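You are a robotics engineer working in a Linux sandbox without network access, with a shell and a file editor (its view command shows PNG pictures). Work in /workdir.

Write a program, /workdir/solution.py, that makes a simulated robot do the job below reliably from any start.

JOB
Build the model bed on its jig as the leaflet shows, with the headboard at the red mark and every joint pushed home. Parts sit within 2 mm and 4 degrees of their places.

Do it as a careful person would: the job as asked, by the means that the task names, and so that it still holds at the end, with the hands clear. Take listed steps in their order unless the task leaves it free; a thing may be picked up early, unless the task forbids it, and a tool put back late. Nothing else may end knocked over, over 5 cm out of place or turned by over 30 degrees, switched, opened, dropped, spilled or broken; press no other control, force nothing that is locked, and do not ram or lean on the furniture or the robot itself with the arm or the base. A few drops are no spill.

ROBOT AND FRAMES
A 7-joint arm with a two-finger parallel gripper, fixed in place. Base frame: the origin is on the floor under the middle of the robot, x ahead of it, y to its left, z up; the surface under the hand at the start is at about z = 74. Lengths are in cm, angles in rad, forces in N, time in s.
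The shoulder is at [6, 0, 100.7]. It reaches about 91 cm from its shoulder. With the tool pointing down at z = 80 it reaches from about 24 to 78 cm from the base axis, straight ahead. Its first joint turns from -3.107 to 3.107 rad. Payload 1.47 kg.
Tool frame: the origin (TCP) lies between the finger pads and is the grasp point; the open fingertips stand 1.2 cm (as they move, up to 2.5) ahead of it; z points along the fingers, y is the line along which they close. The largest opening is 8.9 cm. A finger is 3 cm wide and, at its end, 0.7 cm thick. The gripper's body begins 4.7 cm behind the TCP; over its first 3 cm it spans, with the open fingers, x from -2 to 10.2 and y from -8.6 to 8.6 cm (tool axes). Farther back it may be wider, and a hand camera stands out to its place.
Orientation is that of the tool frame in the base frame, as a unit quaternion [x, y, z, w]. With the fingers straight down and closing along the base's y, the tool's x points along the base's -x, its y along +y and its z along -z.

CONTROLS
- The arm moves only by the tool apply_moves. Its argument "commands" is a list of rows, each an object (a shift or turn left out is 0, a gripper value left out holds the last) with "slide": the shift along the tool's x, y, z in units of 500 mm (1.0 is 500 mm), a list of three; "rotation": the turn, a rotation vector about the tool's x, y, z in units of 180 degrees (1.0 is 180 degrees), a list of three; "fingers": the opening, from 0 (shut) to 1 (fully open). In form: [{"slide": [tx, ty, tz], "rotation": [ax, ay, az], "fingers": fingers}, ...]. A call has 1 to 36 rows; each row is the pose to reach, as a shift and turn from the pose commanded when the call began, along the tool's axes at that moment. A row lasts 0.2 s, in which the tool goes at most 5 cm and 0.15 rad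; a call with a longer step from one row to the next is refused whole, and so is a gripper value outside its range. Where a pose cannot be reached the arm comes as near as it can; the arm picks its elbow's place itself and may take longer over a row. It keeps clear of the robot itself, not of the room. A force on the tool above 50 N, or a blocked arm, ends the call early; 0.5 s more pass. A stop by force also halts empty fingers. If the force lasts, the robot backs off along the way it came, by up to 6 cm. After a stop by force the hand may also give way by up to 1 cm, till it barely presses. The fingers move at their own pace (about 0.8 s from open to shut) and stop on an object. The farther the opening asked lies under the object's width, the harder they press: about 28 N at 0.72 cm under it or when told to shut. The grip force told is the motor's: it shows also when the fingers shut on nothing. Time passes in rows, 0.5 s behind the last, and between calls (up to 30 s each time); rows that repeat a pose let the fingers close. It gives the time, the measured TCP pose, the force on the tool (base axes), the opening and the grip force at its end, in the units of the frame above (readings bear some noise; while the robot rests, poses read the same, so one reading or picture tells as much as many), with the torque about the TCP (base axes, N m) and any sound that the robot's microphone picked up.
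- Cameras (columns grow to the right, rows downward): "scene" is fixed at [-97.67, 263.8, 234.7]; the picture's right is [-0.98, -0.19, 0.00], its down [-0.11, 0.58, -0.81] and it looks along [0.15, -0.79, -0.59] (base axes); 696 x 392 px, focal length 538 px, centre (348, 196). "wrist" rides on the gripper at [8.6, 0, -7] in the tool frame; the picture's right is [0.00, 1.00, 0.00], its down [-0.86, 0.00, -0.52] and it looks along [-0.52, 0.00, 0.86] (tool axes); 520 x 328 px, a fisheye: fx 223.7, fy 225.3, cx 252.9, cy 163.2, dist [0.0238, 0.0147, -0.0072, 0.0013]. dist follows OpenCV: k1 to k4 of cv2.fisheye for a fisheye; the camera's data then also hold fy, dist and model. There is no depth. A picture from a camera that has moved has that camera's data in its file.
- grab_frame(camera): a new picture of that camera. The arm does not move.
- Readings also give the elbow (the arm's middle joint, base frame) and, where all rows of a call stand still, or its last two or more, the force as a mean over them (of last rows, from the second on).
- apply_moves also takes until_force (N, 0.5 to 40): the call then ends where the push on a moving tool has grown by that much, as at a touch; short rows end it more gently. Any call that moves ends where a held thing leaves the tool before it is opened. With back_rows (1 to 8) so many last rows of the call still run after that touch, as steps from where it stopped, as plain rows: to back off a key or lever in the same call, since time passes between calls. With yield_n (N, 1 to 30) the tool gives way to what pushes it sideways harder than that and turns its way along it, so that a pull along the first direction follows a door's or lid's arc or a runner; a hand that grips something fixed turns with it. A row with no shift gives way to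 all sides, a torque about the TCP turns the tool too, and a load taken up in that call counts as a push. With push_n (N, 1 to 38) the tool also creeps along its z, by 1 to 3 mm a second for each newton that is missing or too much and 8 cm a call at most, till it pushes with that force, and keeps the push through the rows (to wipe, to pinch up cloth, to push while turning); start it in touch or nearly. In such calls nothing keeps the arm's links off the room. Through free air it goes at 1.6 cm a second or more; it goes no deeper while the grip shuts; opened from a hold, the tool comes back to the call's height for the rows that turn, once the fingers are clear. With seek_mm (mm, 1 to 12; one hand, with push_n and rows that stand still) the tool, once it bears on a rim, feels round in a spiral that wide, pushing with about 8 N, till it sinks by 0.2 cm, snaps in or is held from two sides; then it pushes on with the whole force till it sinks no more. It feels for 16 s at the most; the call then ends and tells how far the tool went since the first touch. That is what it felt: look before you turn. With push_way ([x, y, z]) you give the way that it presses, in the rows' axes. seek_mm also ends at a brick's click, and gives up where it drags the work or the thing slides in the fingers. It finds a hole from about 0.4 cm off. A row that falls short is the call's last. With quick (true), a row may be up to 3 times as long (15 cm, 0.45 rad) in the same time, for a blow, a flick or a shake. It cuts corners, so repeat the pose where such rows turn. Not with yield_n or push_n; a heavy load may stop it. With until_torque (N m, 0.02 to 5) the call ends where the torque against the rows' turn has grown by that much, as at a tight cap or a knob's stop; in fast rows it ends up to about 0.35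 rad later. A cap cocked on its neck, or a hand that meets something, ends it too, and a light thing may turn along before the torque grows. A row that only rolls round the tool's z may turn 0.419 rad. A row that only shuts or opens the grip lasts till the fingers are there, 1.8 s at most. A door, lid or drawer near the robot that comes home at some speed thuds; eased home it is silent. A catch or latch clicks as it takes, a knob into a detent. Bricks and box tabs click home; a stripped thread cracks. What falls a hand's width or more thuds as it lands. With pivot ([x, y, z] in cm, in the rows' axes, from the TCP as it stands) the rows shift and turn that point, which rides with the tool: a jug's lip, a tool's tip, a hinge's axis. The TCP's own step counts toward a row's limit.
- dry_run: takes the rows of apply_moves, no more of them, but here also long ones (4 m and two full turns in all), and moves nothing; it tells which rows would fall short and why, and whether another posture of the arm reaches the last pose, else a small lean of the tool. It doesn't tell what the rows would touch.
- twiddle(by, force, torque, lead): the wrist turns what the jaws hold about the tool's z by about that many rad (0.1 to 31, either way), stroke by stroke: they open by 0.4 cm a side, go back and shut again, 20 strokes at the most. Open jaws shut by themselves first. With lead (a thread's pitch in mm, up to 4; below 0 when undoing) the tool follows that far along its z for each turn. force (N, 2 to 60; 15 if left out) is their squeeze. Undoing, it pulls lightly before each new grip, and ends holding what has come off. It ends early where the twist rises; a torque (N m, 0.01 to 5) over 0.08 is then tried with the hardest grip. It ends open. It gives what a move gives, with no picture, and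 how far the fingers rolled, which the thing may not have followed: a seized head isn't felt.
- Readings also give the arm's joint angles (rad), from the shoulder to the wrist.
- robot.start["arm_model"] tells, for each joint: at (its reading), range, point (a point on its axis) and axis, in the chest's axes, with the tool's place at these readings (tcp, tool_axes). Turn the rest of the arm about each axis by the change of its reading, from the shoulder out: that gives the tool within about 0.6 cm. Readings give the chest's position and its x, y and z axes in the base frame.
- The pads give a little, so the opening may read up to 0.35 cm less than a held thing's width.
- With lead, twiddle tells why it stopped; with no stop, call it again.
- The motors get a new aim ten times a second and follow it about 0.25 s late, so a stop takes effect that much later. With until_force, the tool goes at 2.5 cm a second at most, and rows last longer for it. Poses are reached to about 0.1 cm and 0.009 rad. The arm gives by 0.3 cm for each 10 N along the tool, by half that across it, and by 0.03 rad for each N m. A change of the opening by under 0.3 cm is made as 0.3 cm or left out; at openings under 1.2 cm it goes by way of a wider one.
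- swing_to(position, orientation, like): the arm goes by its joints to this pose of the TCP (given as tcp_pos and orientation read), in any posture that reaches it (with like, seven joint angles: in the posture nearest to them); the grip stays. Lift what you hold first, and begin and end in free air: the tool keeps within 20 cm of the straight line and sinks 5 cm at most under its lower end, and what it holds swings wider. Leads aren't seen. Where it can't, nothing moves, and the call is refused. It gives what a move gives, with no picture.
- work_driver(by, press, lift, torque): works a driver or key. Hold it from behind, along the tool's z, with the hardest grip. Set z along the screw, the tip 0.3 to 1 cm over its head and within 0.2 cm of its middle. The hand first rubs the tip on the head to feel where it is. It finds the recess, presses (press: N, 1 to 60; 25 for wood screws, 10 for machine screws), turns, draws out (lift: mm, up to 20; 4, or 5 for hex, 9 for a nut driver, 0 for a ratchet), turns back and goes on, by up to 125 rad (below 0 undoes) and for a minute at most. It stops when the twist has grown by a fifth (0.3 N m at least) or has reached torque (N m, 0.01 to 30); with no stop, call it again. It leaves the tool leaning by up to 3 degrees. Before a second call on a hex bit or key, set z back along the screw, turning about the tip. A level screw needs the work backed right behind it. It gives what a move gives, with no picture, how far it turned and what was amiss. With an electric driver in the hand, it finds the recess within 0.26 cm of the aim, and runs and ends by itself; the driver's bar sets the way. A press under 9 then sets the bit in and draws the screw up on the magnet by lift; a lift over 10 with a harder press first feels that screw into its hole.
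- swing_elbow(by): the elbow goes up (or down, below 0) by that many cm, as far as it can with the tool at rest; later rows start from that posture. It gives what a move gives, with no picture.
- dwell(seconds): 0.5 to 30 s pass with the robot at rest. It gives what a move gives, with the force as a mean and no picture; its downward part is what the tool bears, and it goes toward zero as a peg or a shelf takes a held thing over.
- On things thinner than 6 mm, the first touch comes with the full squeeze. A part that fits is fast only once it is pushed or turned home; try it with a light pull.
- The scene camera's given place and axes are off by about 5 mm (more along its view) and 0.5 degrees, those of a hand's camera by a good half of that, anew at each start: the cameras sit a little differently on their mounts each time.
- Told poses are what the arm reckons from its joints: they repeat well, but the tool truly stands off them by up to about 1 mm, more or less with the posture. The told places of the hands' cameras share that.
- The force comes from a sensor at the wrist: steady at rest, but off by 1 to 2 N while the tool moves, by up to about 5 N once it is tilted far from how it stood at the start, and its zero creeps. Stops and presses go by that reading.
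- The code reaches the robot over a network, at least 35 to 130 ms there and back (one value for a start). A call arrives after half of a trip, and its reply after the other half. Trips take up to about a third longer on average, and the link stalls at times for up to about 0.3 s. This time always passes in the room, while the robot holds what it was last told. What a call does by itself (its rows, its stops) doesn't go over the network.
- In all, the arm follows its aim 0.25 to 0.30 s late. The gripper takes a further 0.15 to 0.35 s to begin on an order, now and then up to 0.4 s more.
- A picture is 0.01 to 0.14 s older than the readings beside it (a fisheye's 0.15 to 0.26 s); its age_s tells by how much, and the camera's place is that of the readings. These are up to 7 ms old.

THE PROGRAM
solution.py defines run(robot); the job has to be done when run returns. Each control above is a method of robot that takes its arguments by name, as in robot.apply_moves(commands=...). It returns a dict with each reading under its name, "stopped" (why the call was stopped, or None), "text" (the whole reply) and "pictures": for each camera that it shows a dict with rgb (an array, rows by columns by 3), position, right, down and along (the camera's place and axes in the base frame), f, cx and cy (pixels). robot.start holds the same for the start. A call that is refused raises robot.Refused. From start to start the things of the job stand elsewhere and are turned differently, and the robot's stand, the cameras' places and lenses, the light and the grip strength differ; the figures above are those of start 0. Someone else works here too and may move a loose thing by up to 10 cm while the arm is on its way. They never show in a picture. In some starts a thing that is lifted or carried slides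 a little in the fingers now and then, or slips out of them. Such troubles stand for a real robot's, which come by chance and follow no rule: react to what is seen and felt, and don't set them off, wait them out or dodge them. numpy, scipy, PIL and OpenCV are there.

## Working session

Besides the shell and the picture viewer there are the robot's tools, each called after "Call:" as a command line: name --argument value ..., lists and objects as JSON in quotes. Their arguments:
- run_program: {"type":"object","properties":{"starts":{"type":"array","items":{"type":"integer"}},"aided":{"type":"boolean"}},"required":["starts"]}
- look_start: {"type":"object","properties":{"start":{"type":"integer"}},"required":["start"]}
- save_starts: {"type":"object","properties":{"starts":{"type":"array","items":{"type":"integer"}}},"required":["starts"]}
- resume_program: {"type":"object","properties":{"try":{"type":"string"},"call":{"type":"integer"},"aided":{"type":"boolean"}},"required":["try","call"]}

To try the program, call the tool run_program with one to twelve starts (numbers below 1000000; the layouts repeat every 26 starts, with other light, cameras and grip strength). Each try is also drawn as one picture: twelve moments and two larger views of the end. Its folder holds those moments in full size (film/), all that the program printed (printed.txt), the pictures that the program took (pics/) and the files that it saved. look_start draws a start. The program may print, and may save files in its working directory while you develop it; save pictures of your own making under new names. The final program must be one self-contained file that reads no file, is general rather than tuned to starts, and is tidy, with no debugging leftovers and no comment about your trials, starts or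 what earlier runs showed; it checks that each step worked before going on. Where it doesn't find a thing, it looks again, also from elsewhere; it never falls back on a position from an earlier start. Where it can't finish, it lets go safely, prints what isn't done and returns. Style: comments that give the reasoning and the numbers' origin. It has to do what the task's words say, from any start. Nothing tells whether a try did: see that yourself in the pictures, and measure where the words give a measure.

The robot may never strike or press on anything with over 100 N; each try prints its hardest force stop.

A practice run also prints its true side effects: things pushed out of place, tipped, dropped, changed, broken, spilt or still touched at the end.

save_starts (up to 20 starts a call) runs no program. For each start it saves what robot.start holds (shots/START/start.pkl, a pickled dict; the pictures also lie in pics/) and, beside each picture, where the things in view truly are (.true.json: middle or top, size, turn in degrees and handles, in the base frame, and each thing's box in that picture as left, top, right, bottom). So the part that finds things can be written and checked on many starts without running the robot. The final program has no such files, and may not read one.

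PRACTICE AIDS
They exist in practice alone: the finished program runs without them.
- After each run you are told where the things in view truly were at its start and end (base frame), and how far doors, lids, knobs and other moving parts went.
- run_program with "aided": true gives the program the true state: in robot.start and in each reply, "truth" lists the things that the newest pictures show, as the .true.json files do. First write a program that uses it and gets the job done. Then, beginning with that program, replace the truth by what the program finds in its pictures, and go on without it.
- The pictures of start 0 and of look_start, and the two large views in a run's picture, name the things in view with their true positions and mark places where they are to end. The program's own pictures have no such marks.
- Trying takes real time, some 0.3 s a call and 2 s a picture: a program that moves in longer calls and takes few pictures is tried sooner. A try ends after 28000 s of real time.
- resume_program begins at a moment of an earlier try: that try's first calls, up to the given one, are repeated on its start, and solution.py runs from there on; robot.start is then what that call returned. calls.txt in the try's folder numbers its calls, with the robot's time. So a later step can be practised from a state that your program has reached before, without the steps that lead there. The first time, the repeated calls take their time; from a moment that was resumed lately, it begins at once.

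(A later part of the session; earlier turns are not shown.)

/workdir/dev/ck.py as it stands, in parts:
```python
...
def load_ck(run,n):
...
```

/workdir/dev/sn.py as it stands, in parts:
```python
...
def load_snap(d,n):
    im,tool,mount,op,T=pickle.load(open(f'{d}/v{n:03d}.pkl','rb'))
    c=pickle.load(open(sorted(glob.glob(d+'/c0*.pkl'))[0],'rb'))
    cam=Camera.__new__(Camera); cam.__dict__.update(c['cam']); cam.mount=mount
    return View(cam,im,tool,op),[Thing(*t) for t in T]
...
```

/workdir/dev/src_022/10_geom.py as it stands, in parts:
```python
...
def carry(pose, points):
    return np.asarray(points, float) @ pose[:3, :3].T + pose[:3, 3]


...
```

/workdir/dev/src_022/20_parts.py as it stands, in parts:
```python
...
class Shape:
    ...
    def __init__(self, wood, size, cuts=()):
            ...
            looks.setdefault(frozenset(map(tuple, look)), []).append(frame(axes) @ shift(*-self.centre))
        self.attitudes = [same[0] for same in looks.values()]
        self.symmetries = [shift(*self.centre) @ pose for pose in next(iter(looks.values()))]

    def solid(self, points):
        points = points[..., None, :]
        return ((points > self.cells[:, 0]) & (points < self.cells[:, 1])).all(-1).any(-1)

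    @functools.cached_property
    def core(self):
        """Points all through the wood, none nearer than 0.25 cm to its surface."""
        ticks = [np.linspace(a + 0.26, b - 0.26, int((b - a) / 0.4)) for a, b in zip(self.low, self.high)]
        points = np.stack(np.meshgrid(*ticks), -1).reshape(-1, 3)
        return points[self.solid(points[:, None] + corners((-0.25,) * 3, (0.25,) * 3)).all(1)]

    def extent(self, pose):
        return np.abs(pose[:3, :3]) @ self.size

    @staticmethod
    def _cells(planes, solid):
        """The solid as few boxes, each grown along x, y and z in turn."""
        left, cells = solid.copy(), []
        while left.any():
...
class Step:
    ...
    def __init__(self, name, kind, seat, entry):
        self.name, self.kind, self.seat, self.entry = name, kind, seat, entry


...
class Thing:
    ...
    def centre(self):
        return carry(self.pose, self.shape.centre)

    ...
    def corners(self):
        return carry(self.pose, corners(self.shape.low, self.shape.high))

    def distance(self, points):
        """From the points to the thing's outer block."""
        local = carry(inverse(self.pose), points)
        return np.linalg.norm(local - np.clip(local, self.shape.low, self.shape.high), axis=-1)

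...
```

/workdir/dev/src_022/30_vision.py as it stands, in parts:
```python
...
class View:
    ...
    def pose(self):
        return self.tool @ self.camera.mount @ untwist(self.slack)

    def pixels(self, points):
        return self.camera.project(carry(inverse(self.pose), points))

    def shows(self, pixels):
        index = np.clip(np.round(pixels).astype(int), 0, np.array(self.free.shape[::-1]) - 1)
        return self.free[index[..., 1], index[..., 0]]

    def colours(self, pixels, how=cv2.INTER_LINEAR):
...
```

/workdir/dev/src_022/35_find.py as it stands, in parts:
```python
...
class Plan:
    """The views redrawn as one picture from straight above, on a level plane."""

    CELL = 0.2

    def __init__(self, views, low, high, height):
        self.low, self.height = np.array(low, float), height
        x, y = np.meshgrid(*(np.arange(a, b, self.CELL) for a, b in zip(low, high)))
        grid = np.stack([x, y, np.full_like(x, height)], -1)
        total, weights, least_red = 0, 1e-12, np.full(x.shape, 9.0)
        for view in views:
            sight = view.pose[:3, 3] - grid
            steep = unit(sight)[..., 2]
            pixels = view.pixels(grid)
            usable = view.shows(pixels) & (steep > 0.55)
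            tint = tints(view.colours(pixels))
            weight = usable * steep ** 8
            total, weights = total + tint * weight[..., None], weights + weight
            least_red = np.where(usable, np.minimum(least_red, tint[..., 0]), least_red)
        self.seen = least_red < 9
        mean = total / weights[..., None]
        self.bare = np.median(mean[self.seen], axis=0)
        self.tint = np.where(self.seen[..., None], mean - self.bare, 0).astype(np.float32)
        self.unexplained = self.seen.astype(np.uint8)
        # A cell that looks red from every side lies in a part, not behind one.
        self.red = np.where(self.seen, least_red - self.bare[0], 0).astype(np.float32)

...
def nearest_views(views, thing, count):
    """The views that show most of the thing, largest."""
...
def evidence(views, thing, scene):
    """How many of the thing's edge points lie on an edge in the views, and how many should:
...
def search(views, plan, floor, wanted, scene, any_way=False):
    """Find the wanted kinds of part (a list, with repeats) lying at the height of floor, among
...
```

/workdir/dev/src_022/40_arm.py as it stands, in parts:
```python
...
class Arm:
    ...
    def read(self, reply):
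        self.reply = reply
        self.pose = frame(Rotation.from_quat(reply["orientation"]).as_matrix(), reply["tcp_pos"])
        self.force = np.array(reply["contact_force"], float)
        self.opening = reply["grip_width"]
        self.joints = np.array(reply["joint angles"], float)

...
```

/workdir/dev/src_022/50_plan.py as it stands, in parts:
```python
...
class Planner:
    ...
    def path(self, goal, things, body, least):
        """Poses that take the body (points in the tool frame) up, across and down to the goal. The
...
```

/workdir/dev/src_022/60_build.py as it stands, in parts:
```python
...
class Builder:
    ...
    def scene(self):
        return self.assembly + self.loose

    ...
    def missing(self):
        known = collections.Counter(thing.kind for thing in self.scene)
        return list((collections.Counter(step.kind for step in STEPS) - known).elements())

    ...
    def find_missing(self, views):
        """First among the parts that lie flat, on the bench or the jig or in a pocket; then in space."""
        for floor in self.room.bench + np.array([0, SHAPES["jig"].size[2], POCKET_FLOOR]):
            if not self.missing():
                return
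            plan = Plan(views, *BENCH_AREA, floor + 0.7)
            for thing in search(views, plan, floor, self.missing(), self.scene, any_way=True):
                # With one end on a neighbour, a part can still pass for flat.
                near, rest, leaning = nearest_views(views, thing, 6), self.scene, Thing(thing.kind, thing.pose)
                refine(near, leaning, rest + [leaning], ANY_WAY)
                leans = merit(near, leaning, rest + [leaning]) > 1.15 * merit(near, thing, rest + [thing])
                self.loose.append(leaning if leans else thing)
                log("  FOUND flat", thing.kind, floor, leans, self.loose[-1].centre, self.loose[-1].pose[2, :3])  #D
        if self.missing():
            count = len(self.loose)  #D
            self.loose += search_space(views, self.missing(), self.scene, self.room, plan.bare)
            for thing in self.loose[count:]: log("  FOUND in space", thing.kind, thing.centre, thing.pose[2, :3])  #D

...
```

View /workdir/dev/b.png

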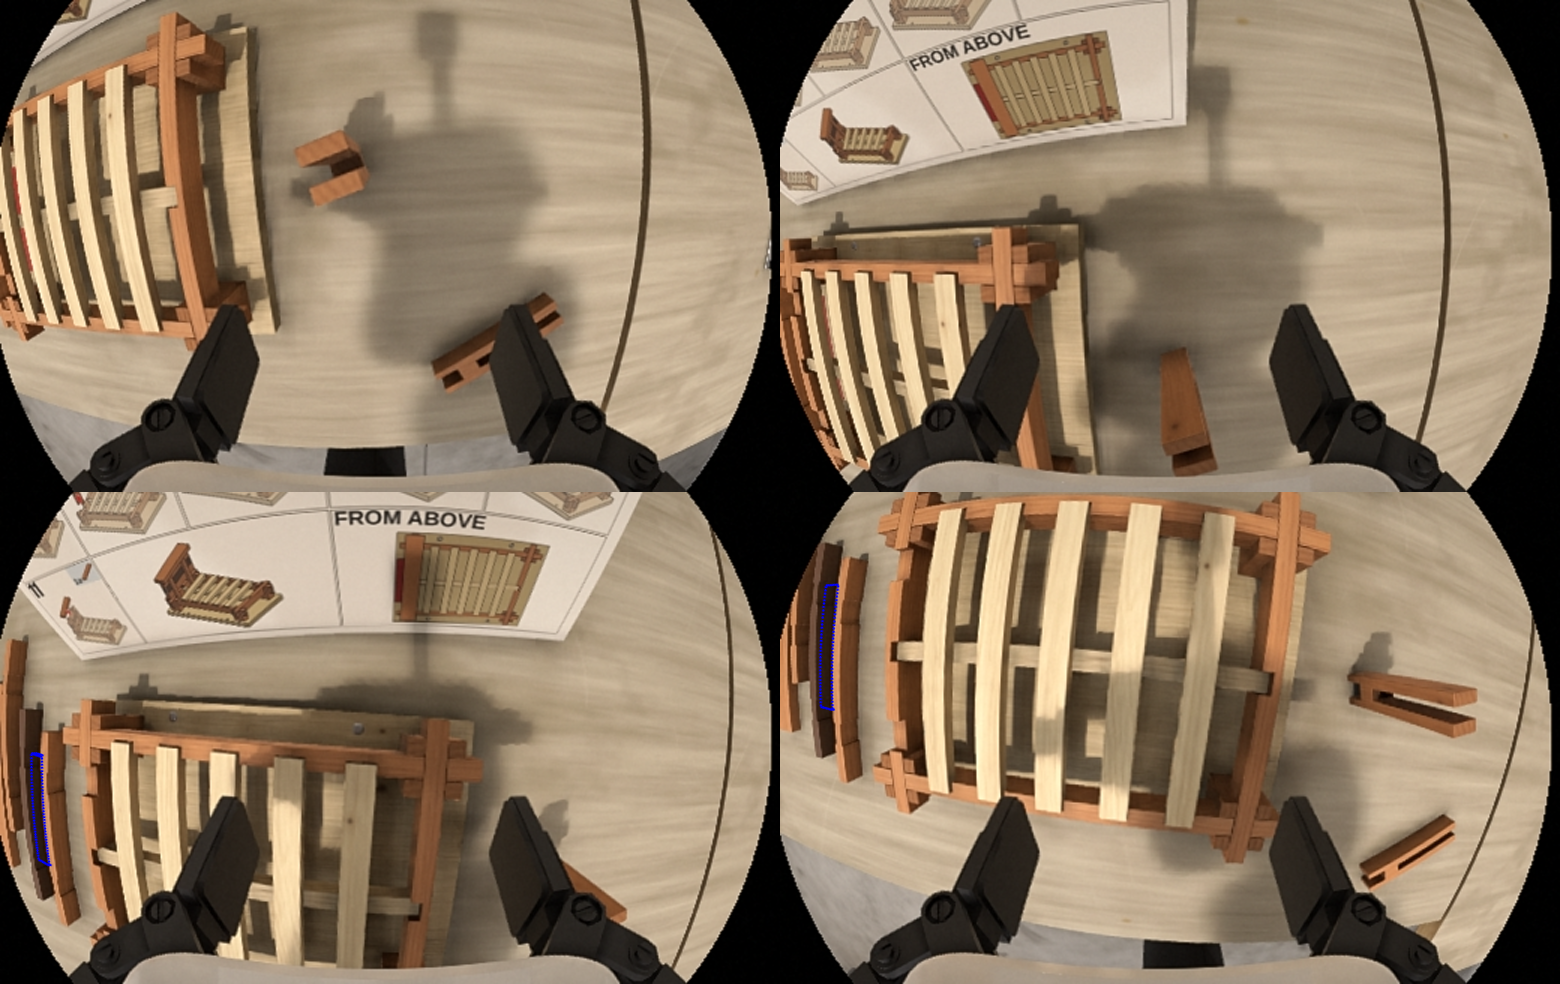

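```bash
cd /workdir && python3 - <<'E'
p='dev/src/30_vision.py'; s=open(p).read()
s=s.replace('''    def shows(self, pixels):
        index = np.clip(np.round(pixels).astype(int), 0, np.array(self.free.shape[::-1]) - 1)
        return self.free[index[..., 1], index[..., 0]]
''','''    def shows(self, pixels, besides=()):
        """Whether the pixels show the room, and something else in it than those things."""
        free = self.free.astype(np.uint8)
        for thing in besides:
            # The fisheye bends long edges, so the outline is drawn piece by piece.
            for outline in self.pixels(carry(thing.pose, thing.shape.pieces)):
                cv2.fillConvexPoly(free, cv2.convexHull(np.round(outline).astype(np.int32)), 0)
        index = np.clip(np.round(pixels).astype(int), 0, np.array(free.shape[::-1]) - 1)
        return free[index[..., 1], index[..., 0]] > 0
''')
open(p,'w').write(s)
p='dev/src/20_parts.py'; s=open(p).read()
s=s.replace('''    def extent(self, pose):''','''    @functools.cached_property
    def pieces(self):
        """The corners of the block's pieces, cut every 3 cm or less."""
        ticks = [np.linspace(a, b, int(np.ceil((b - a) / 3)) + 1) for a, b in zip(self.low, self.high)]
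        return np.array([corners(*zip(*spans)) for spans in itertools.product(*map(itertools.pairwise, ticks))])

    def extent(self, pose):''')
open(p,'w').write(s)
p='dev/src/35_find.py'; s=open(p).read()
s=s.replace('''    """The views redrawn as one picture from straight above, on a level plane."""''','''    """The views redrawn as one picture from straight above, on a level plane. What the known
    things hide is left out."""''')
s=s.replace("def __init__(self, views, low, high, height):\n        self.low, self.height","def __init__(self, views, low, high, height, known=()):\n        self.low, self.height")
s=s.replace("usable = view.shows(pixels) & (steep > 0.55)","usable = view.shows(pixels, known) & (steep > 0.55)")
open(p,'w').write(s)
E
cat > dev/t_fc.py <<'E'
# replay every recorded first ring of a find-again with Builder.find_missing
exec(open('/workdir/dev/ck.py').read())
exec(open('/workdir/dev/sn.py').read().split("if __name__")[0].split('\n',1)[1])
import re
log=(lambda *a:None) if not os.environ.get('V') else print
def rings(d):
    L=open(d+'/log.txt').read().split('\n'); run=[]; 
    for l in L:
        m=re.match(r'   \[v(\d+) call',l)
        if m: run.append(int(m.group(1)))
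        else:
            if len(run)>=5: yield run[-5:] if len(run)<=6 else None
            run=[]
for d in sorted(glob.glob('/workdir/runs/'+sys.argv[1]))[int(sys.argv[3])::int(sys.argv[4])]:
    run=os.path.basename(d); done=0
    b=load_ck(run,int(sorted(glob.glob(d+'/c0*.pkl'))[0][-8:-4]))
    for N in rings(d):
        if not N or done>=int(sys.argv[2]): continue
        if len(sys.argv)>5 and N[0]!=int(sys.argv[5]): continue
        S=[load_snap(d,n) for n in N]; views=[s[0] for s in S]; scene=S[0][1]
        b.jig=scene[0]; b.built={}; b.loose=scene[1:]; n0=len(b.loose); miss=b.missing()
        if not miss or len(miss)>2: continue
        done+=1; t0=time.time(); b.find_missing(views); o=[]
        for f in b.loose[n0:]:
            near=nearest_views(views,f,6); m,e=evidence(near,f,b.scene)
            o.append(f'{f.centre.round(1)} {f.pose[2,:3].round(1)} {m.sum()/e.sum():.2f} {m[1]/e[1]:.2f} n{e.sum():.0f} d{min(f.distance(v.pose[:3,3]) for v in views):.0f}')
        print(run,N[0],miss,*o,f'{time.time()-t0:.0f}s',flush=True)
E
sed -i 's/plan = Plan(views, \*BENCH_AREA, floor + 0.7)/plan = Plan(views, *BENCH_AREA, floor + 0.7, self.loose + list(self.built.values()))/' dev/src/60_build.py
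(timeout 570 python3 dev/t_fc.py '02[0-2]_*' 6 0 2 > dev/o1.txt 2>&1 & timeout 570 python3 dev/t_fc.py '02[0-2]_*' 6 1 2 > dev/o2.txt 2>&1; wait); cat dev/o1.txt dev/o2.txt | sort
```

```text
020_start12 6 ['leg'] [47.2 42.1 76.7] [-0. -0.  1.] 0.76 0.86 n540 d18 2s
020_start13 53 ['slat'] [55.3 55.6 74.3] [ 0. -0.  1.] 0.73 0.84 n853 d23 2s
020_start14 59 ['slat'] [54.8 55.3 74.5] [-0.  0.  1.] 0.84 0.80 n764 d23 2s
020_start6 53 ['slat'] [54.7 64.8 74.5] [-0.  0.  1.] 0.81 0.77 n865 d23 2s
020_start7 10 ['leg'] [40.7 29.7 76.7] [0. 0. 1.] 0.71 0.78 n688 d18 2s
020_start7 59 ['slat'] [63.7 54.5 74.4] [0. 0. 1.] 0.84 0.79 n853 d23 2s
020_start9 39 ['post'] 47s
020_start9 45 ['post'] 40s
020_start9 77 ['post'] [64.4 77.  75.7] [-0.1  1.   0. ] 0.55 0.34 n426 d38 4s
020_start9 83 ['post'] [36.1 38.9 75. ] [ 1. -0.  0.] 0.77 0.78 n388 d30 2s
021_start15 31 ['head rail'] [52.3 27.3 75.2] [-0. -0.  1.] 0.77 0.71 n1121 d22 9s
021_start15 86 ['dark plank'] [53.1 26.1 74.5] [ 0.  1. -0.] 0.69 0.60 n1137 d23 3s
021_start16 63 ['slat'] [58.8 55.1 74.5] [ 0. -0.  1.] 0.77 0.81 n860 d23 2s
021_start17 35 ['beam'] [64.7 -1.1 74.5] [-0.  1. -0.] 0.83 0.91 n885 d23 3s
021_start17 40 ['beam'] [69.5  0.8 74.5] [0. 1. 0.] 0.75 0.72 n1068 d23 3s
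021_start17 50 ['beam'] [70.   0.3 74.5] [-0.  1.  0.] 0.73 0.71 n1066 d23 3s
021_start17 55 ['beam'] [68.8 -0.8 74.5] [0. 1. 0.] 0.70 0.84 n998 d23 3s
021_start17 60 ['beam'] [70.   0.4 74.5] [-0.   1.   0.1] 0.79 0.68 n1066 d23 3s
021_start17 65 ['beam'] [68.7 -0.7 74.5] [-0.  1.  0.] 0.72 0.83 n997 d23 3s
021_start18 28 ['side rail'] [39.6 10.6 74.6] [-0.  1. -0.] 0.77 0.74 n1806 d23 8s
021_start19 97 ['cherry plank'] [72.6 29.9 75.2] [0. 0. 1.] 0.72 0.56 n1246 d23 3s
022_start1 100 ['head rail'] [44.5 49.5 74.5] [-0. -1.  0.] 0.79 0.75 n1237 d23 6s
022_start1 36 ['head rail'] [69.9 38.3 74.5] [ 0. -1.  0.] 0.74 0.76 n1217 d23 9s
022_start1 45 ['head rail'] 113s
022_start1 51 ['head rail'] [44.5 49.9 74.5] [-0. -1.  0.] 0.76 0.73 n1285 d27 7s
022_start15 83 ['dark plank'] [46.9 24.7 75.1] [ 0. -0.  1.] 0.73 0.68 n1126 d22 2s
022_start17 15 ['leg'] [45.  -0.1 76.6] [-0. -0.  1.] 0.71 0.74 n764 d19 1s
022_start18 107 ['post'] [59.4 -4.2 79.4] [0. 0. 1.] 0.75 0.75 n735 d13 27s
022_start18 11 ['leg'] [ 38.4 -13.7  76.7] [0. 0. 1.] 0.75 0.87 n692 d18 1s
022_start18 119 ['post'] [59.  -7.3 79.5] [ 0.  0. -1.] 0.61 0.36 n163 d41 3s
022_start18 138 ['cherry plank'] [65.4 47.2 75.1] [0. 0. 1.] 0.74 0.61 n1184 d22 2s
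022_start18 34 ['foot rail'] [60.8 -3.7 74.5] [-0.  1. -0.] 0.72 0.74 n1079 d23 6s
022_start18 39 ['foot rail'] [60.5 -1.7 74.5] [-0.  1.  0.] 0.80 0.75 n1264 d23 7s
022_start19 79 ['cherry plank'] [68.7 30.  75.3] [0. 0. 1.] 0.67 0.53 n1114 d23 2s
```

```bash
cd /workdir && sed -n 100,192p runs/022_start17/log.txt | grep -v "checkpoint\|\[v" | cut -c1-170; grep -n "post" runs/020_start9/log.txt | head -8 | cut -c1-170; cat runs/020_start9/printed.txt
```

```text
  see side rail True ev 184/224 39/44
 pick side rail cost 0.3 tilt 0.00 roll 0.00 moved [ 0.008 -0.043 -0.003] None w 1.2 25.3 [ 0.054 -0.034  0.055]
  free [ 0.001 -0.029 -0.003] gain 2.7 True
  hand [-0.007  0.102 -0.015  0.    -0.001 -0.004] work [ 0.076 -0.065  0.035] ev 75/95 17/23
  free [-0.016  0.025 -0.033] gain 10.7 True
  hand [-0.006 -0.024  0.004 -0.002 -0.001  0.002] work [-0.001  0.012 -0.005] ev 65/95 11/23
  align 1 [-0.003 -0.002 -0.049 -0.001  0.005 -0.002]
  lower stopped in row 14: [ 0.057 -0.042  0.381 -0.001  0.005 -0.002] [0.1 0.  0. ]
  EASE wiggle [ 0.057 -0.062  0.381 -0.001  0.005 -0.002] [-4.4 -0.3  8.1] 234.6 None
  lower stopped in row 4:  [ 0.047 -0.042  0.381 -0.001  0.005 -0.002] [-0.5  0.1  1.1]
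  EASE feel_round [-0.396  0.06  -0.249 -0.007 -0.001 -0.024] [-0.1  0.2  1.4] 251.4 stopped in row 3: it sank and bears again, or is held from two sides; the commanded p
  lower stopped in row 4:  [-0.392  0.055 -0.249 -0.005 -0.002 -0.018] [-0.5 -0.3  1.6]
  measure side rail 1 [ 0.01  -0.253  0.019] 0.011 ev 166/191 40/45
  measure side rail 5 [ 0.004 -0.298  0.011] 0.010 ev 1156/1427 243/308
  UNSEATED right side rail
  measure leg 5 [ 0.044  0.005 -0.024] 0.008 ev 242/337 156/195
  measure leg 5 [-0.019  0.005  0.004] 0.011 ev 244/314 129/166
 TROUBLE the part does not sit right
right side rail 271.4
  see side rail True ev 192/221 38/44
 pick side rail cost 0.3 tilt 0.01 roll 0.01 moved [0.013 0.021 0.001] None w 1.2 25.1 [ 0.033 -0.03  -0.039]
  free [-0.005 -0.002 -0.002] gain 0.5 True
  hand [-0.03   0.062 -0.003 -0.001 -0.001 -0.001] work [-0.013 -0.046  0.008] ev 68/95 20/23
  free [ 0.006 -0.011  0.001] gain -0.1 True
  hand [-0.004 -0.009 -0.008 -0.     0.     0.003] work [-0.015 -0.003 -0.008] ev 76/94 20/23
  align 2 [ 0.008  0.016 -0.045  0.007  0.002  0.002]
  lower stopped in row 15: [-0.002  0.027  0.015  0.004  0.002 -0.001] [0.1 0.5 0.5]
  measure side rail 1 [ 0.004  0.009 -0.009] 0.009 ev 170/191 38/45
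left side rail 295.2
  see side rail True ev 196/223 40/44
 pick side rail cost 0.3 tilt 0.00 roll 0.00 moved [-0.031 -0.055  0.002] None w 1.2 24.7 [0.005 0.03  0.016]
  free [ 0.038 -0.061  0.002] gain 4.5 True
  hand [ 0.001  0.018 -0.016  0.001 -0.001 -0.003] work [ 0.062 -0.03  -0.037] ev 77/95 14/23
  free [ 0.022 -0.045  0.002] gain 3.1 True
  hand [ 0.01   0.009 -0.016  0.002 -0.001 -0.003] work [-0.029 -0.022  0.025] ev 81/95 15/23
  align 1 [-0.045 -0.002 -0.032 -0.008  0.004  0.002]
  lower stopped in row 14: [ 0.029  0.052  0.328 -0.006  0.002 -0.001] [-0.4  0.1  1. ]
  EASE wiggle [ 0.005  0.067  0.318 -0.005  0.004 -0.001] [-1.3 -0.3  6.3] 315.6 None
  lower stopped in row 3:  [-0.005  0.048  0.318 -0.008  0.004  0.002] [-0.2  0.1  1. ]
  EASE feel_round [-0.25  -0.029 -0.48   0.019  0.005  0.007] [ 3.1 -0.2  7.9] 334.0 None
  lower stopped in row 3:  [-0.234 -0.032 -0.501  0.015  0.006  0.002] [ 0.4 -0.2  1.2]
  measure side rail 1 [-0.019  0.257 -0.078] 0.007 ev 167/190 37/45
  measure side rail 5 [-0.014  0.306  0.028] 0.011 ev 1139/1425 255/343
  UNSEATED left side rail
  measure side rail 4 [ 0.006  0.027 -0.018] 0.007 ev 496/590 152/223
  measure leg 5 [-0.002  0.018  0.012] 0.009 ev 246/340 135/175
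  measure leg 5 [-0.013  0.008 -0.002] 0.012 ev 206/292 135/160
 TROUBLE the part does not sit right
left side rail 353.4
  see side rail True ev 189/219 41/44
 pick side rail cost 0.3 tilt 0.01 roll 0.01 moved [-0.04  -0.031 -0.   ] None w 1.2 25.3 [-0.016 -0.002 -0.037]
  free [-0.005  0.002 -0.001] gain 0.4 True
  hand [-0.023  0.015 -0.005  0.002 -0.001 -0.   ] work [-0.002  0.007  0.041] ev 84/95 21/23
  free [-0.006  0.005 -0.004] gain 2.5 True
  hand [ 0.003 -0.012 -0.003  0.003 -0.002 -0.001] work [0.011 0.017 0.049] ev 78/95 21/23
  align 2 [-0.002 -0.033 -0.018 -0.003 -0.002  0.003]
  lower stopped in row 15: [ 0.018  0.027 -0.008 -0.003 -0.002  0.003] [-0.4 -0.2  1.7]
  measure side rail 1 [-0.007 -0.009 -0.029] 0.010 ev 167/190 40/45
foot rail 378.6
180: find again [ 60.709 -38.405  74.434] ['post']
271:right post 628.1
273:  see post True ev 156/232 23/27
275: pick post cost 3.7 tilt 0.60 moved [-0.034 -0.009  0.   ] None w 2.41 22.9 [ 0.051 -0.007 -0.018]
283:  see post True ev 141/184 23/27
285: pick post cost 0.1 tilt 0.00 moved [-0.046  0.018 -0.001] None w 2.41 23.0 [ 0.048 -0.016 -0.005]
296:  measure post 1 [-0.084  0.003 -0.139] 0.006 ev 133/179 12/18
297:left post 675.2
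slat 1: the grip missed
The bed is built.
```

```bash
cd /workdir && python3 - <<'E'
import glob,re
for f in sorted(glob.glob('runs/02[0-2]_*/log.txt')+glob.glob('runs/017_*/log.txt')):
    kind=None; seq=[]; hov=False
    for l in open(f):
        m=re.match(r' pick (.*?) cost',l)
        if m or l.startswith('  measure'):
            if len(seq)>1 or (seq and abs(float(seq[0]))>.14): print(f[5:16],kind,' '.join(seq), '|', l.strip()[:70] if not m else '')
            seq=[]; hov=False
            if m: kind=m.group(1)
        if 'checkpoint hover' in l: hov=True
        if hov and l.startswith('  lower'): seq.append('%.2f'%float(re.search(r'\[(.*?)\]',l).group(1).split()[2]))
        if hov and 'EASE' in l: seq.append(l.split()[1][0])
        if hov and 'SLID' in l: seq.append('S')
E
```

```text
017_start1/ leg 0.53 -0.13 | measure leg 1 [-0.073 -0.009 -0.175] 0.006 ev 96/120 58/68
017_start1/ leg 0.60 -0.10 | measure leg 1 [-0.049  0.009 -0.112] 0.016 ev 94/120 58/68
017_start1/ leg 0.54 -0.14 | measure leg 1 [-0.066 -0.009 -0.118] 0.006 ev 99/120 57/68
017_start1/ head rail 0.79 -0.03 | measure head rail 1 [-0.062 -0.004 -0.064] 0.007 ev 113/132 49/74
017_start1/ slat 0.40 -0.18 | measure slat 1 [-0.06  -0.013 -0.038] 0.006 ev 98/114 10/16
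017_start1/ post 0.36 0.01 | measure post 1 [-0.061  0.015 -0.215] 0.007 ev 141/176 41/60
017_start10 leg 0.64 -0.10 | measure leg 1 [-0.069 -0.002 -0.122] 0.010 ev 98/120 57/68
017_start10 leg 0.50 -0.10 | measure leg 1 [ 0.     0.008 -0.103] 0.018 ev 96/118 59/68
017_start10 leg 0.54 -0.09 | measure leg 1 [-0.034  0.01  -0.13 ] 0.006 ev 92/120 54/68
017_start10 leg 0.58 -0.14 | measure leg 1 [-0.034 -0.014 -0.135] 0.012 ev 93/120 56/68
017_start10 foot rail 1.05 -0.07 | measure foot rail 1 [-0.045 -0.001 -0.031] 0.008 ev 125/150 23/26
017_start10 head rail 0.70 -0.20 | measure head rail 1 [-0.055  0.004 -0.055] 0.007 ev 120/145 44/52
017_start10 beam 1.74 -0.10 | measure beam 1 [-0.03   0.031 -0.07 ] 0.013 ev 128/154 4/8
017_start10 slat 0.33 -0.13 | measure slat 1 [ 0.025 -0.006 -0.066] 0.008 ev 101/114 10/14
017_start10 slat 0.36 -0.17 | measure slat 1 [-0.038 -0.002 -0.08 ] 0.007 ev 105/114 9/10
017_start10 post 0.34 -0.15 | measure post 1 [-0.039  0.008 -0.106] 0.005 ev 147/172 44/61
017_start12 leg 0.61 -0.13 | measure leg 1 [-0.091 -0.007 -0.231] 0.010 ev 98/122 57/68
017_start12 leg 0.62 -0.10 | measure leg 1 [-0.075  0.015 -0.199] 0.008 ev 95/122 57/68
017_start12 leg 0.60 -0.07 | measure leg 1 [-0.045  0.001 -0.14 ] 0.010 ev 97/122 58/68
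017_start4/ leg 0.51 -0.19 | measure leg 1 [-0.142  0.008 -0.246] 0.009 ev 98/122 55/68
017_start4/ leg 0.54 -0.07 | measure leg 1 [-0.125 -0.014 -0.267] 0.013 ev 98/120 57/68
017_start4/ leg 0.51 -0.19 | measure leg 1 [-0.046  0.012 -0.116] 0.015 ev 86/122 50/69
017_start4/ leg 0.43 -0.23 | measure leg 1 [-0.164  0.021 -0.231] 0.006 ev 104/124 54/69
017_start4/ post 0.26 -0.48 | measure post 1 [-0.137  0.015 -0.192] 0.004 ev 147/183 46/64
017_start5/ leg 0.63 -0.05 | measure leg 1 [-0.092  0.017 -0.141] 0.007 ev 93/122 57/68
017_start5/ leg -0.26 | measure leg 1 [-0.117  0.009 -0.152] 0.007 ev 99/122 56/68
017_start5/ foot rail 1.10 -0.05 | measure foot rail 1 [-0.044 -0.012 -0.053] 0.006 ev 117/146 19/22
017_start5/ head rail 0.74 -0.07 | measure head rail 1 [-0.008  0.002 -0.064] 0.010 ev 115/142 46/54
017_start5/ slat 0.16 -0.24 | measure slat 1 [0.02  0.04  0.021] 0.004 ev 104/114 10/10
017_start5/ post 0.35 -0.16 | measure post 1 [-0.13  -0.033 -0.218] 0.004 ev 118/182 53/62
017_start5/ post 0.21 -0.38 | measure post 1 [-0.102 -0.007 -0.121] 0.005 ev 151/184 53/64
017_start5/ cherry plank 0.22 0.20 0.21 0.13 | measure cherry plank 1 [-0.019  0.014  0.017] 0.003 ev 89/111 11/14
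017_start8/ leg 0.53 -0.12 | measure leg 1 [-0.078  0.001 -0.157] 0.023 ev 97/120 58/68
017_start8/ leg 0.57 -0.06 | measure leg 1 [-0.054 -0.016 -0.156] 0.012 ev 95/120 57/68
017_start8/ leg 0.60 -0.07 | measure leg 1 [-0.097  0.008 -0.177] 0.010 ev 102/120 54/68
017_start8/ leg 0.64 -0.03 | measure leg 1 [-0.093 -0.005 -0.17 ] 0.009 ev 93/120 55/68
017_start8/ post 0.26 -0.15 | measure post 1 [-0.023  0.022 -0.066] 0.009 ev 134/172 44/61
017_start8/ cherry plank -0.16 | measure cherry plank 1 [-0.018 -0.014 -0.043] 0.004 ev 106/122 7/11
020_start12 leg 0.52 w -0.05 | measure leg 1 [-0.021  0.018 -0.076] 0.009 ev 112/148 28/32
020_start12 leg 0.62 w 0.52 f -0.09 | measure leg 1 [-0.008 -0.01  -0.049] 0.008 ev 116/146 28/32
020_start12 leg 0.55 w -0.06 | measure leg 1 [-0.056  0.016 -0.09 ] 0.001 ev 114/147 28/32
020_start12 slat 0.17 w -0.07 | measure slat 1 [ 0.06  -0.005 -0.118] 0.005 ev 103/114 10/10
020_start13 leg 0.65 w 0.58 f -0.07 | measure leg 1 [-0.018  0.008 -0.005] 0.014 ev 121/151 26/33
020_start13 head rail 1.15 w 0.02 | measure head rail 1 [ 0.008 -0.017  0.013] 0.003 ev 123/158 25/34
020_start13 beam 0.38 w 0.33 f -0.61 | measure beam 1 [-0.042  0.065 -0.149] 0.007 ev 135/153 4/4
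020_start13 slat -0.15 | measure slat 1 [ 0.054 -0.028 -0.055] 0.005 ev 103/114 10/10
020_start13 slat -0.19 | measure slat 1 [-0.052 -0.004 -0.103] 0.008 ev 104/114 10/10
020_start14 leg 0.57 w -0.07 | measure leg 1 [ 0.056 -0.001  0.002] 0.012 ev 113/150 27/32
020_start14 leg 0.60 w 0.55 f 0.01 | measure leg 1 [-0.065 -0.012 -0.101] 0.011 ev 121/150 30/32
020_start14 leg 0.59 w -0.04 | measure leg 1 [-0.03   0.    -0.084] 0.011 ev 119/149 27/32
020_start14 foot rail 1.13 w 1.05 f -0.13 | measure foot rail 1 [-0.053  0.    -0.071] 0.008 ev 131/156 8/10
020_start14 head rail 1.05 w -0.03 | measure head rail 1 [-0.019  0.009  0.009] 0.009 ev 122/150 25/34
020_start6/ leg 0.52 w -0.11 | measure leg 1 [-0.033  0.004 -0.052] 0.003 ev 121/151 28/32
020_start6/ foot rail 1.04 w -0.07 | measure foot rail 1 [ 0.012  0.02  -0.023] 0.010 ev 113/144 9/10
020_start6/ head rail 0.60 w -0.05 | measure head rail 1 [-0.01   0.005 -0.047] 0.005 ev 131/156 25/34
020_start6/ slat 0.16 w -0.06 | measure slat 1 [ 0.048  0.016 -0.115] 0.004 ev 101/114 10/10
020_start7/ leg 0.55 w 0.50 f -0.03 | measure leg 1 [-0.036 -0.013 -0.079] 0.008 ev 119/148 27/32
020_start7/ leg 0.48 w -0.08 | measure leg 1 [-0.002  0.002 -0.071] 0.007 ev 116/149 28/32
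020_start7/ leg 0.58 w -0.09 | measure leg 1 [-0.015 -0.004 -0.041] 0.009 ev 114/149 28/33
020_start7/ leg 0.61 w 0.55 f -0.09 | measure leg 1 [-0.036  0.007 -0.091] 0.011 ev 115/151 27/32
020_start7/ slat 0.33 w 0.18 f -0.06 | measure slat 1 [ 0.035 -0.011 -0.053] 0.011 ev 108/114 10/10
020_start7/ post 0.39 w -0.11 | measure post 1 [-0.007  0.011 -0.031] 0.007 ev 140/178 15/18
020_start9/ leg 0.50 w -0.07 | measure leg 1 [-0.059  0.004 -0.097] 0.010 ev 117/151 25/32
020_start9/ leg 0.53 w -0.03 | measure leg 1 [ 0.004 -0.001 -0.071] 0.013 ev 112/148 26/32
020_start9/ leg 0.57 w -0.09 | measure leg 1 [-0.046  0.007 -0.12 ] 0.007 ev 115/151 28/32
020_start9/ leg 0.66 w 0.58 f -0.06 | measure leg 1 [-0.058  0.001 -0.112] 0.015 ev 117/150 27/32
020_start9/ foot rail 1.09 w -0.04 | measure foot rail 1 [-0.004 -0.026 -0.012] 0.006 ev 123/156 8/10
020_start9/ slat 0.15 w -0.12 | measure slat 1 [ 0.045  0.027 -0.06 ] 0.005 ev 101/114 10/10
020_start9/ post 0.42 w -0.07 | measure post 1 [-0.092  0.012 -0.096] 0.007 ev 144/182 17/22
021_start15 leg 0.55 w 0.48 f -0.12 | measure leg 1 [-0.041  0.007 -0.071] 0.010 ev 119/150 29/32
021_start15 leg 0.59 w -0.06 | measure leg 1 [-0.011 -0.019 -0.016] 0.006 ev 116/150 30/32
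021_start15 leg 0.61 w 0.53 f -0.10 | measure leg 1 [-0.051  0.01  -0.087] 0.011 ev 111/150 28/32
021_start15 foot rail 1.11 w -0.07 | measure foot rail 1 [-0.022  0.026 -0.056] 0.006 ev 111/141 8/10
021_start15 head rail 1.12 w -0.01 | measure head rail 1 [ 0.015 -0.012 -0.037] 0.005 ev 127/160 26/34
021_start15 slat 0.20 w -0.10 | measure slat 1 [ 0.058 -0.008 -0.088] 0.004 ev 107/114 9/10
021_start15 post 0.38 w -0.03 | measure post 1 [-0.116 -0.037 -0.103] 0.009 ev 117/150 15/18
021_start16 leg 0.50 w -0.05 | measure leg 1 [ 0.028 -0.002 -0.006] 0.009 ev 112/150 28/32
021_start16 leg 0.56 w -0.10 | measure leg 1 [-0.027 -0.014 -0.041] 0.006 ev 107/149 27/32
021_start16 head rail 0.98 w -0.07 | measure head rail 1 [-0.003  0.001 -0.001] 0.003 ev 134/162 23/34
021_start16 beam -0.16 | measure beam 1 [ 0.012  0.012 -0.155] 0.013 ev 137/151 8/8
021_start16 slat -0.15 | measure slat 1 [ 0.075 -0.022 -0.151] 0.009 ev 103/114 6/10
021_start17 leg 0.60 w -0.05 | measure leg 1 [ 0.042 -0.011  0.018] 0.003 ev 116/150 25/32
021_start17 leg 0.60 w -0.02 | measure leg 1 [ 0.001  0.009 -0.064] 0.012 ev 112/151 28/32
021_start17 leg 0.56 w -0.07 | measure leg 1 [-0.001  0.007  0.006] 0.015 ev 116/151 29/33
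021_start17 leg 0.54 w -0.04 | measure leg 1 [-0.043  0.008 -0.082] 0.007 ev 112/152 29/32
021_start17 foot rail 1.07 w -0.08 | measure foot rail 1 [-0.024  0.006 -0.092] 0.004 ev 128/156 7/10
021_start17 head rail 0.98 w -0.01 | measure head rail 1 [-0.021  0.022 -0.057] 0.008 ev 129/157 25/34
021_start18 leg 0.51 w -0.08 | measure leg 1 [ 0.008  0.006 -0.057] 0.008 ev 117/149 24/32
021_start18 leg 0.58 w -0.08 | measure leg 1 [-0.069  0.003 -0.071] 0.010 ev 121/150 27/33
021_start19 leg 0.62 w -0.04 | measure leg 1 [ 0.02  -0.016 -0.038] 0.006 ev 116/150 27/32
021_start19 leg 0.53 w -0.05 | measure leg 1 [-0.027  0.007 -0.134] 0.015 ev 122/150 26/32
021_start19 leg 0.53 w -0.08 | measure leg 1 [-0.04  -0.011 -0.076] 0.009 ev 120/150 28/32
021_start19 leg 0.58 w 0.57 f -0.06 | measure leg 1 [-0.032 -0.001 -0.082] 0.013 ev 116/151 27/32
021_start19 post 0.37 w -0.03 | measure post 1 [-0.065  0.001 -0.069] 0.007 ev 147/186 18/22
021_start3/ leg 0.53 w -0.07 | measure leg 1 [ 0.035 -0.009  0.011] 0.008 ev 120/151 29/32
021_start3/ leg 0.54 w -0.05 | measure leg 1 [ 0.007  0.001 -0.024] 0.005 ev 106/134 29/38
021_start3/ leg 0.55 w -0.03 | measure leg 1 [-0.017  0.017 -0.087] 0.017 ev 119/149 29/32
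021_start3/ post 0.36 w -0.03 | measure post 1 [-0.06  -0.011 -0.061] 0.009 ev 145/181 18/22
022_start1/ leg 0.54 w 0.49 f -0.17 | measure leg 1 [-0.018  0.003 -0.056] 0.008 ev 122/150 30/32
022_start1/ leg 0.62 w -0.01 | measure leg 1 [-0.017 -0.009 -0.049] 0.004 ev 114/148 29/32
022_start15 leg 0.60 w -0.12 | measure leg 1 [ 0.063 -0.015 -0.009] 0.013 ev 115/149 29/32
022_start15 leg 0.62 w 0.58 f -0.09 | measure leg 1 [-0.026 -0.022 -0.084] 0.012 ev 118/150 31/33
022_start15 leg 0.60 w -0.05 | measure leg 1 [-0.052  0.015 -0.066] 0.004 ev 118/151 27/32
022_start15 post 0.55 w 0.12 | measure post 1 [-0.057 -0.005 -0.045] 0.003 ev 151/187 22/22
022_start17 leg 0.64 w 0.57 f -0.06 | measure leg 1 [-0.022 -0.002 -0.062] 0.013 ev 119/151 28/32
022_start17 leg 0.61 w 0.53 f -0.09 | measure leg 1 [-0.002  0.008 -0.045] 0.009 ev 111/151 28/32
022_start17 leg 0.58 w 0.60 f -0.12 | measure leg 1 [-0.052  0.005 -0.04 ] 0.012 ev 115/151 29/32
022_start17 side rail 0.38 w 0.38 f -0.25 | measure side rail 1 [ 0.01  -0.253  0.019] 0.011 ev 166/191 40/45
022_start17 side rail 0.33 w 0.32 f -0.50 | measure side rail 1 [-0.019  0.257 -0.078] 0.007 ev 167/190 37/45
022_start17 slat 0.18 w -0.09 | measure slat 1 [ 0.048  0.001 -0.092] 0.002 ev 94/114 10/10
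022_start17 slat 0.16 w 0.04 | measure slat 1 [-0.008  0.021 -0.1  ] 0.002 ev 100/114 10/10
022_start17 post 0.53 w 0.53 f 0.33 w 0.33 f 0.07 | measure post 1 [-0.032  0.012 -0.051] 0.008 ev 139/182 20/22
022_start18 leg 0.64 w 0.57 f -0.03 | measure leg 1 [-0.048  0.003 -0.079] 0.013 ev 119/149 30/32
022_start18 leg 0.63 w 0.55 f -0.06 | measure leg 1 [-0.032  0.009 -0.045] 0.020 ev 120/149 30/33
022_start18 head rail 0.59 w -0.06 | measure head rail 1 [-0.025 -0.008  0.014] 0.009 ev 131/160 26/34
022_start18 slat -0.17 | measure slat 1 [-0.03   0.016 -0.108] 0.003 ev 102/114 10/11
022_start19 leg 0.54 w -0.08 | measure leg 1 [ 0.005 -0.016 -0.065] 0.010 ev 121/149 25/32
022_start19 leg 0.54 w -0.10 | measure leg 1 [ 0.002 -0.002 -0.085] 0.007 ev 109/150 25/32
022_start19 leg 0.54 w -0.07 | measure leg 1 [-0.061 -0.012 -0.117] 0.005 ev 117/150 28/32
022_start19 leg 0.61 w -0.08 | measure leg 1 [-0.042 -0.004 -0.106] 0.010 ev 116/151 28/32
022_start19 foot rail 1.00 w -0.07 | measure foot rail 1 [ 0.009  0.007 -0.049] 0.003 ev 127/158 7/10
022_start19 head rail 1.07 w -0.01 | measure head rail 1 [0.041 0.004 0.002] 0.004 ev 128/160 24/34
022_start19 slat 0.16 w -0.11 | measure slat 1 [-0.011 -0.012 -0.069] 0.004 ev 103/114 10/11
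022_start19 slat 0.19 w -0.10 | measure slat 1 [ 0.035 -0.008 -0.109] 0.007 ev 100/114 10/11
022_start19 slat 0.29 w -0.14 | measure slat 1 [ 0.032 -0.019 -0.123] 0.001 ev 100/114 10/11
022_start19 post 0.34 w -0.06 | measure post 1 [-0.099 -0.011 -0.114] 0.005 ev 149/184 17/22
022_start3/ leg 0.47 w -0.08 | measure leg 1 [ 0.003  0.007 -0.037] 0.010 ev 119/151 27/33
022_start3/ leg 0.51 w -0.04 | measure leg 1 [-0.     0.004 -0.058] 0.002 ev 104/132 28/38
022_start3/ leg 0.56 w -0.05 | measure leg 1 [ 0.014 -0.014  0.013] 0.002 ev 118/150 28/32
022_start3/ leg 0.53 w -0.07 | measure leg 1 [ 0.007  0.01  -0.007] 0.004 ev 120/151 26/32
022_start3/ head rail 1.11 w -0.02 | measure head rail 1 [-0.001  0.011 -0.007] 0.003 ev 133/158 26/34
022_start3/ beam -0.16 | measure beam 1 [-0.01   0.035 -0.168] 0.008 ev 122/153 8/8
```

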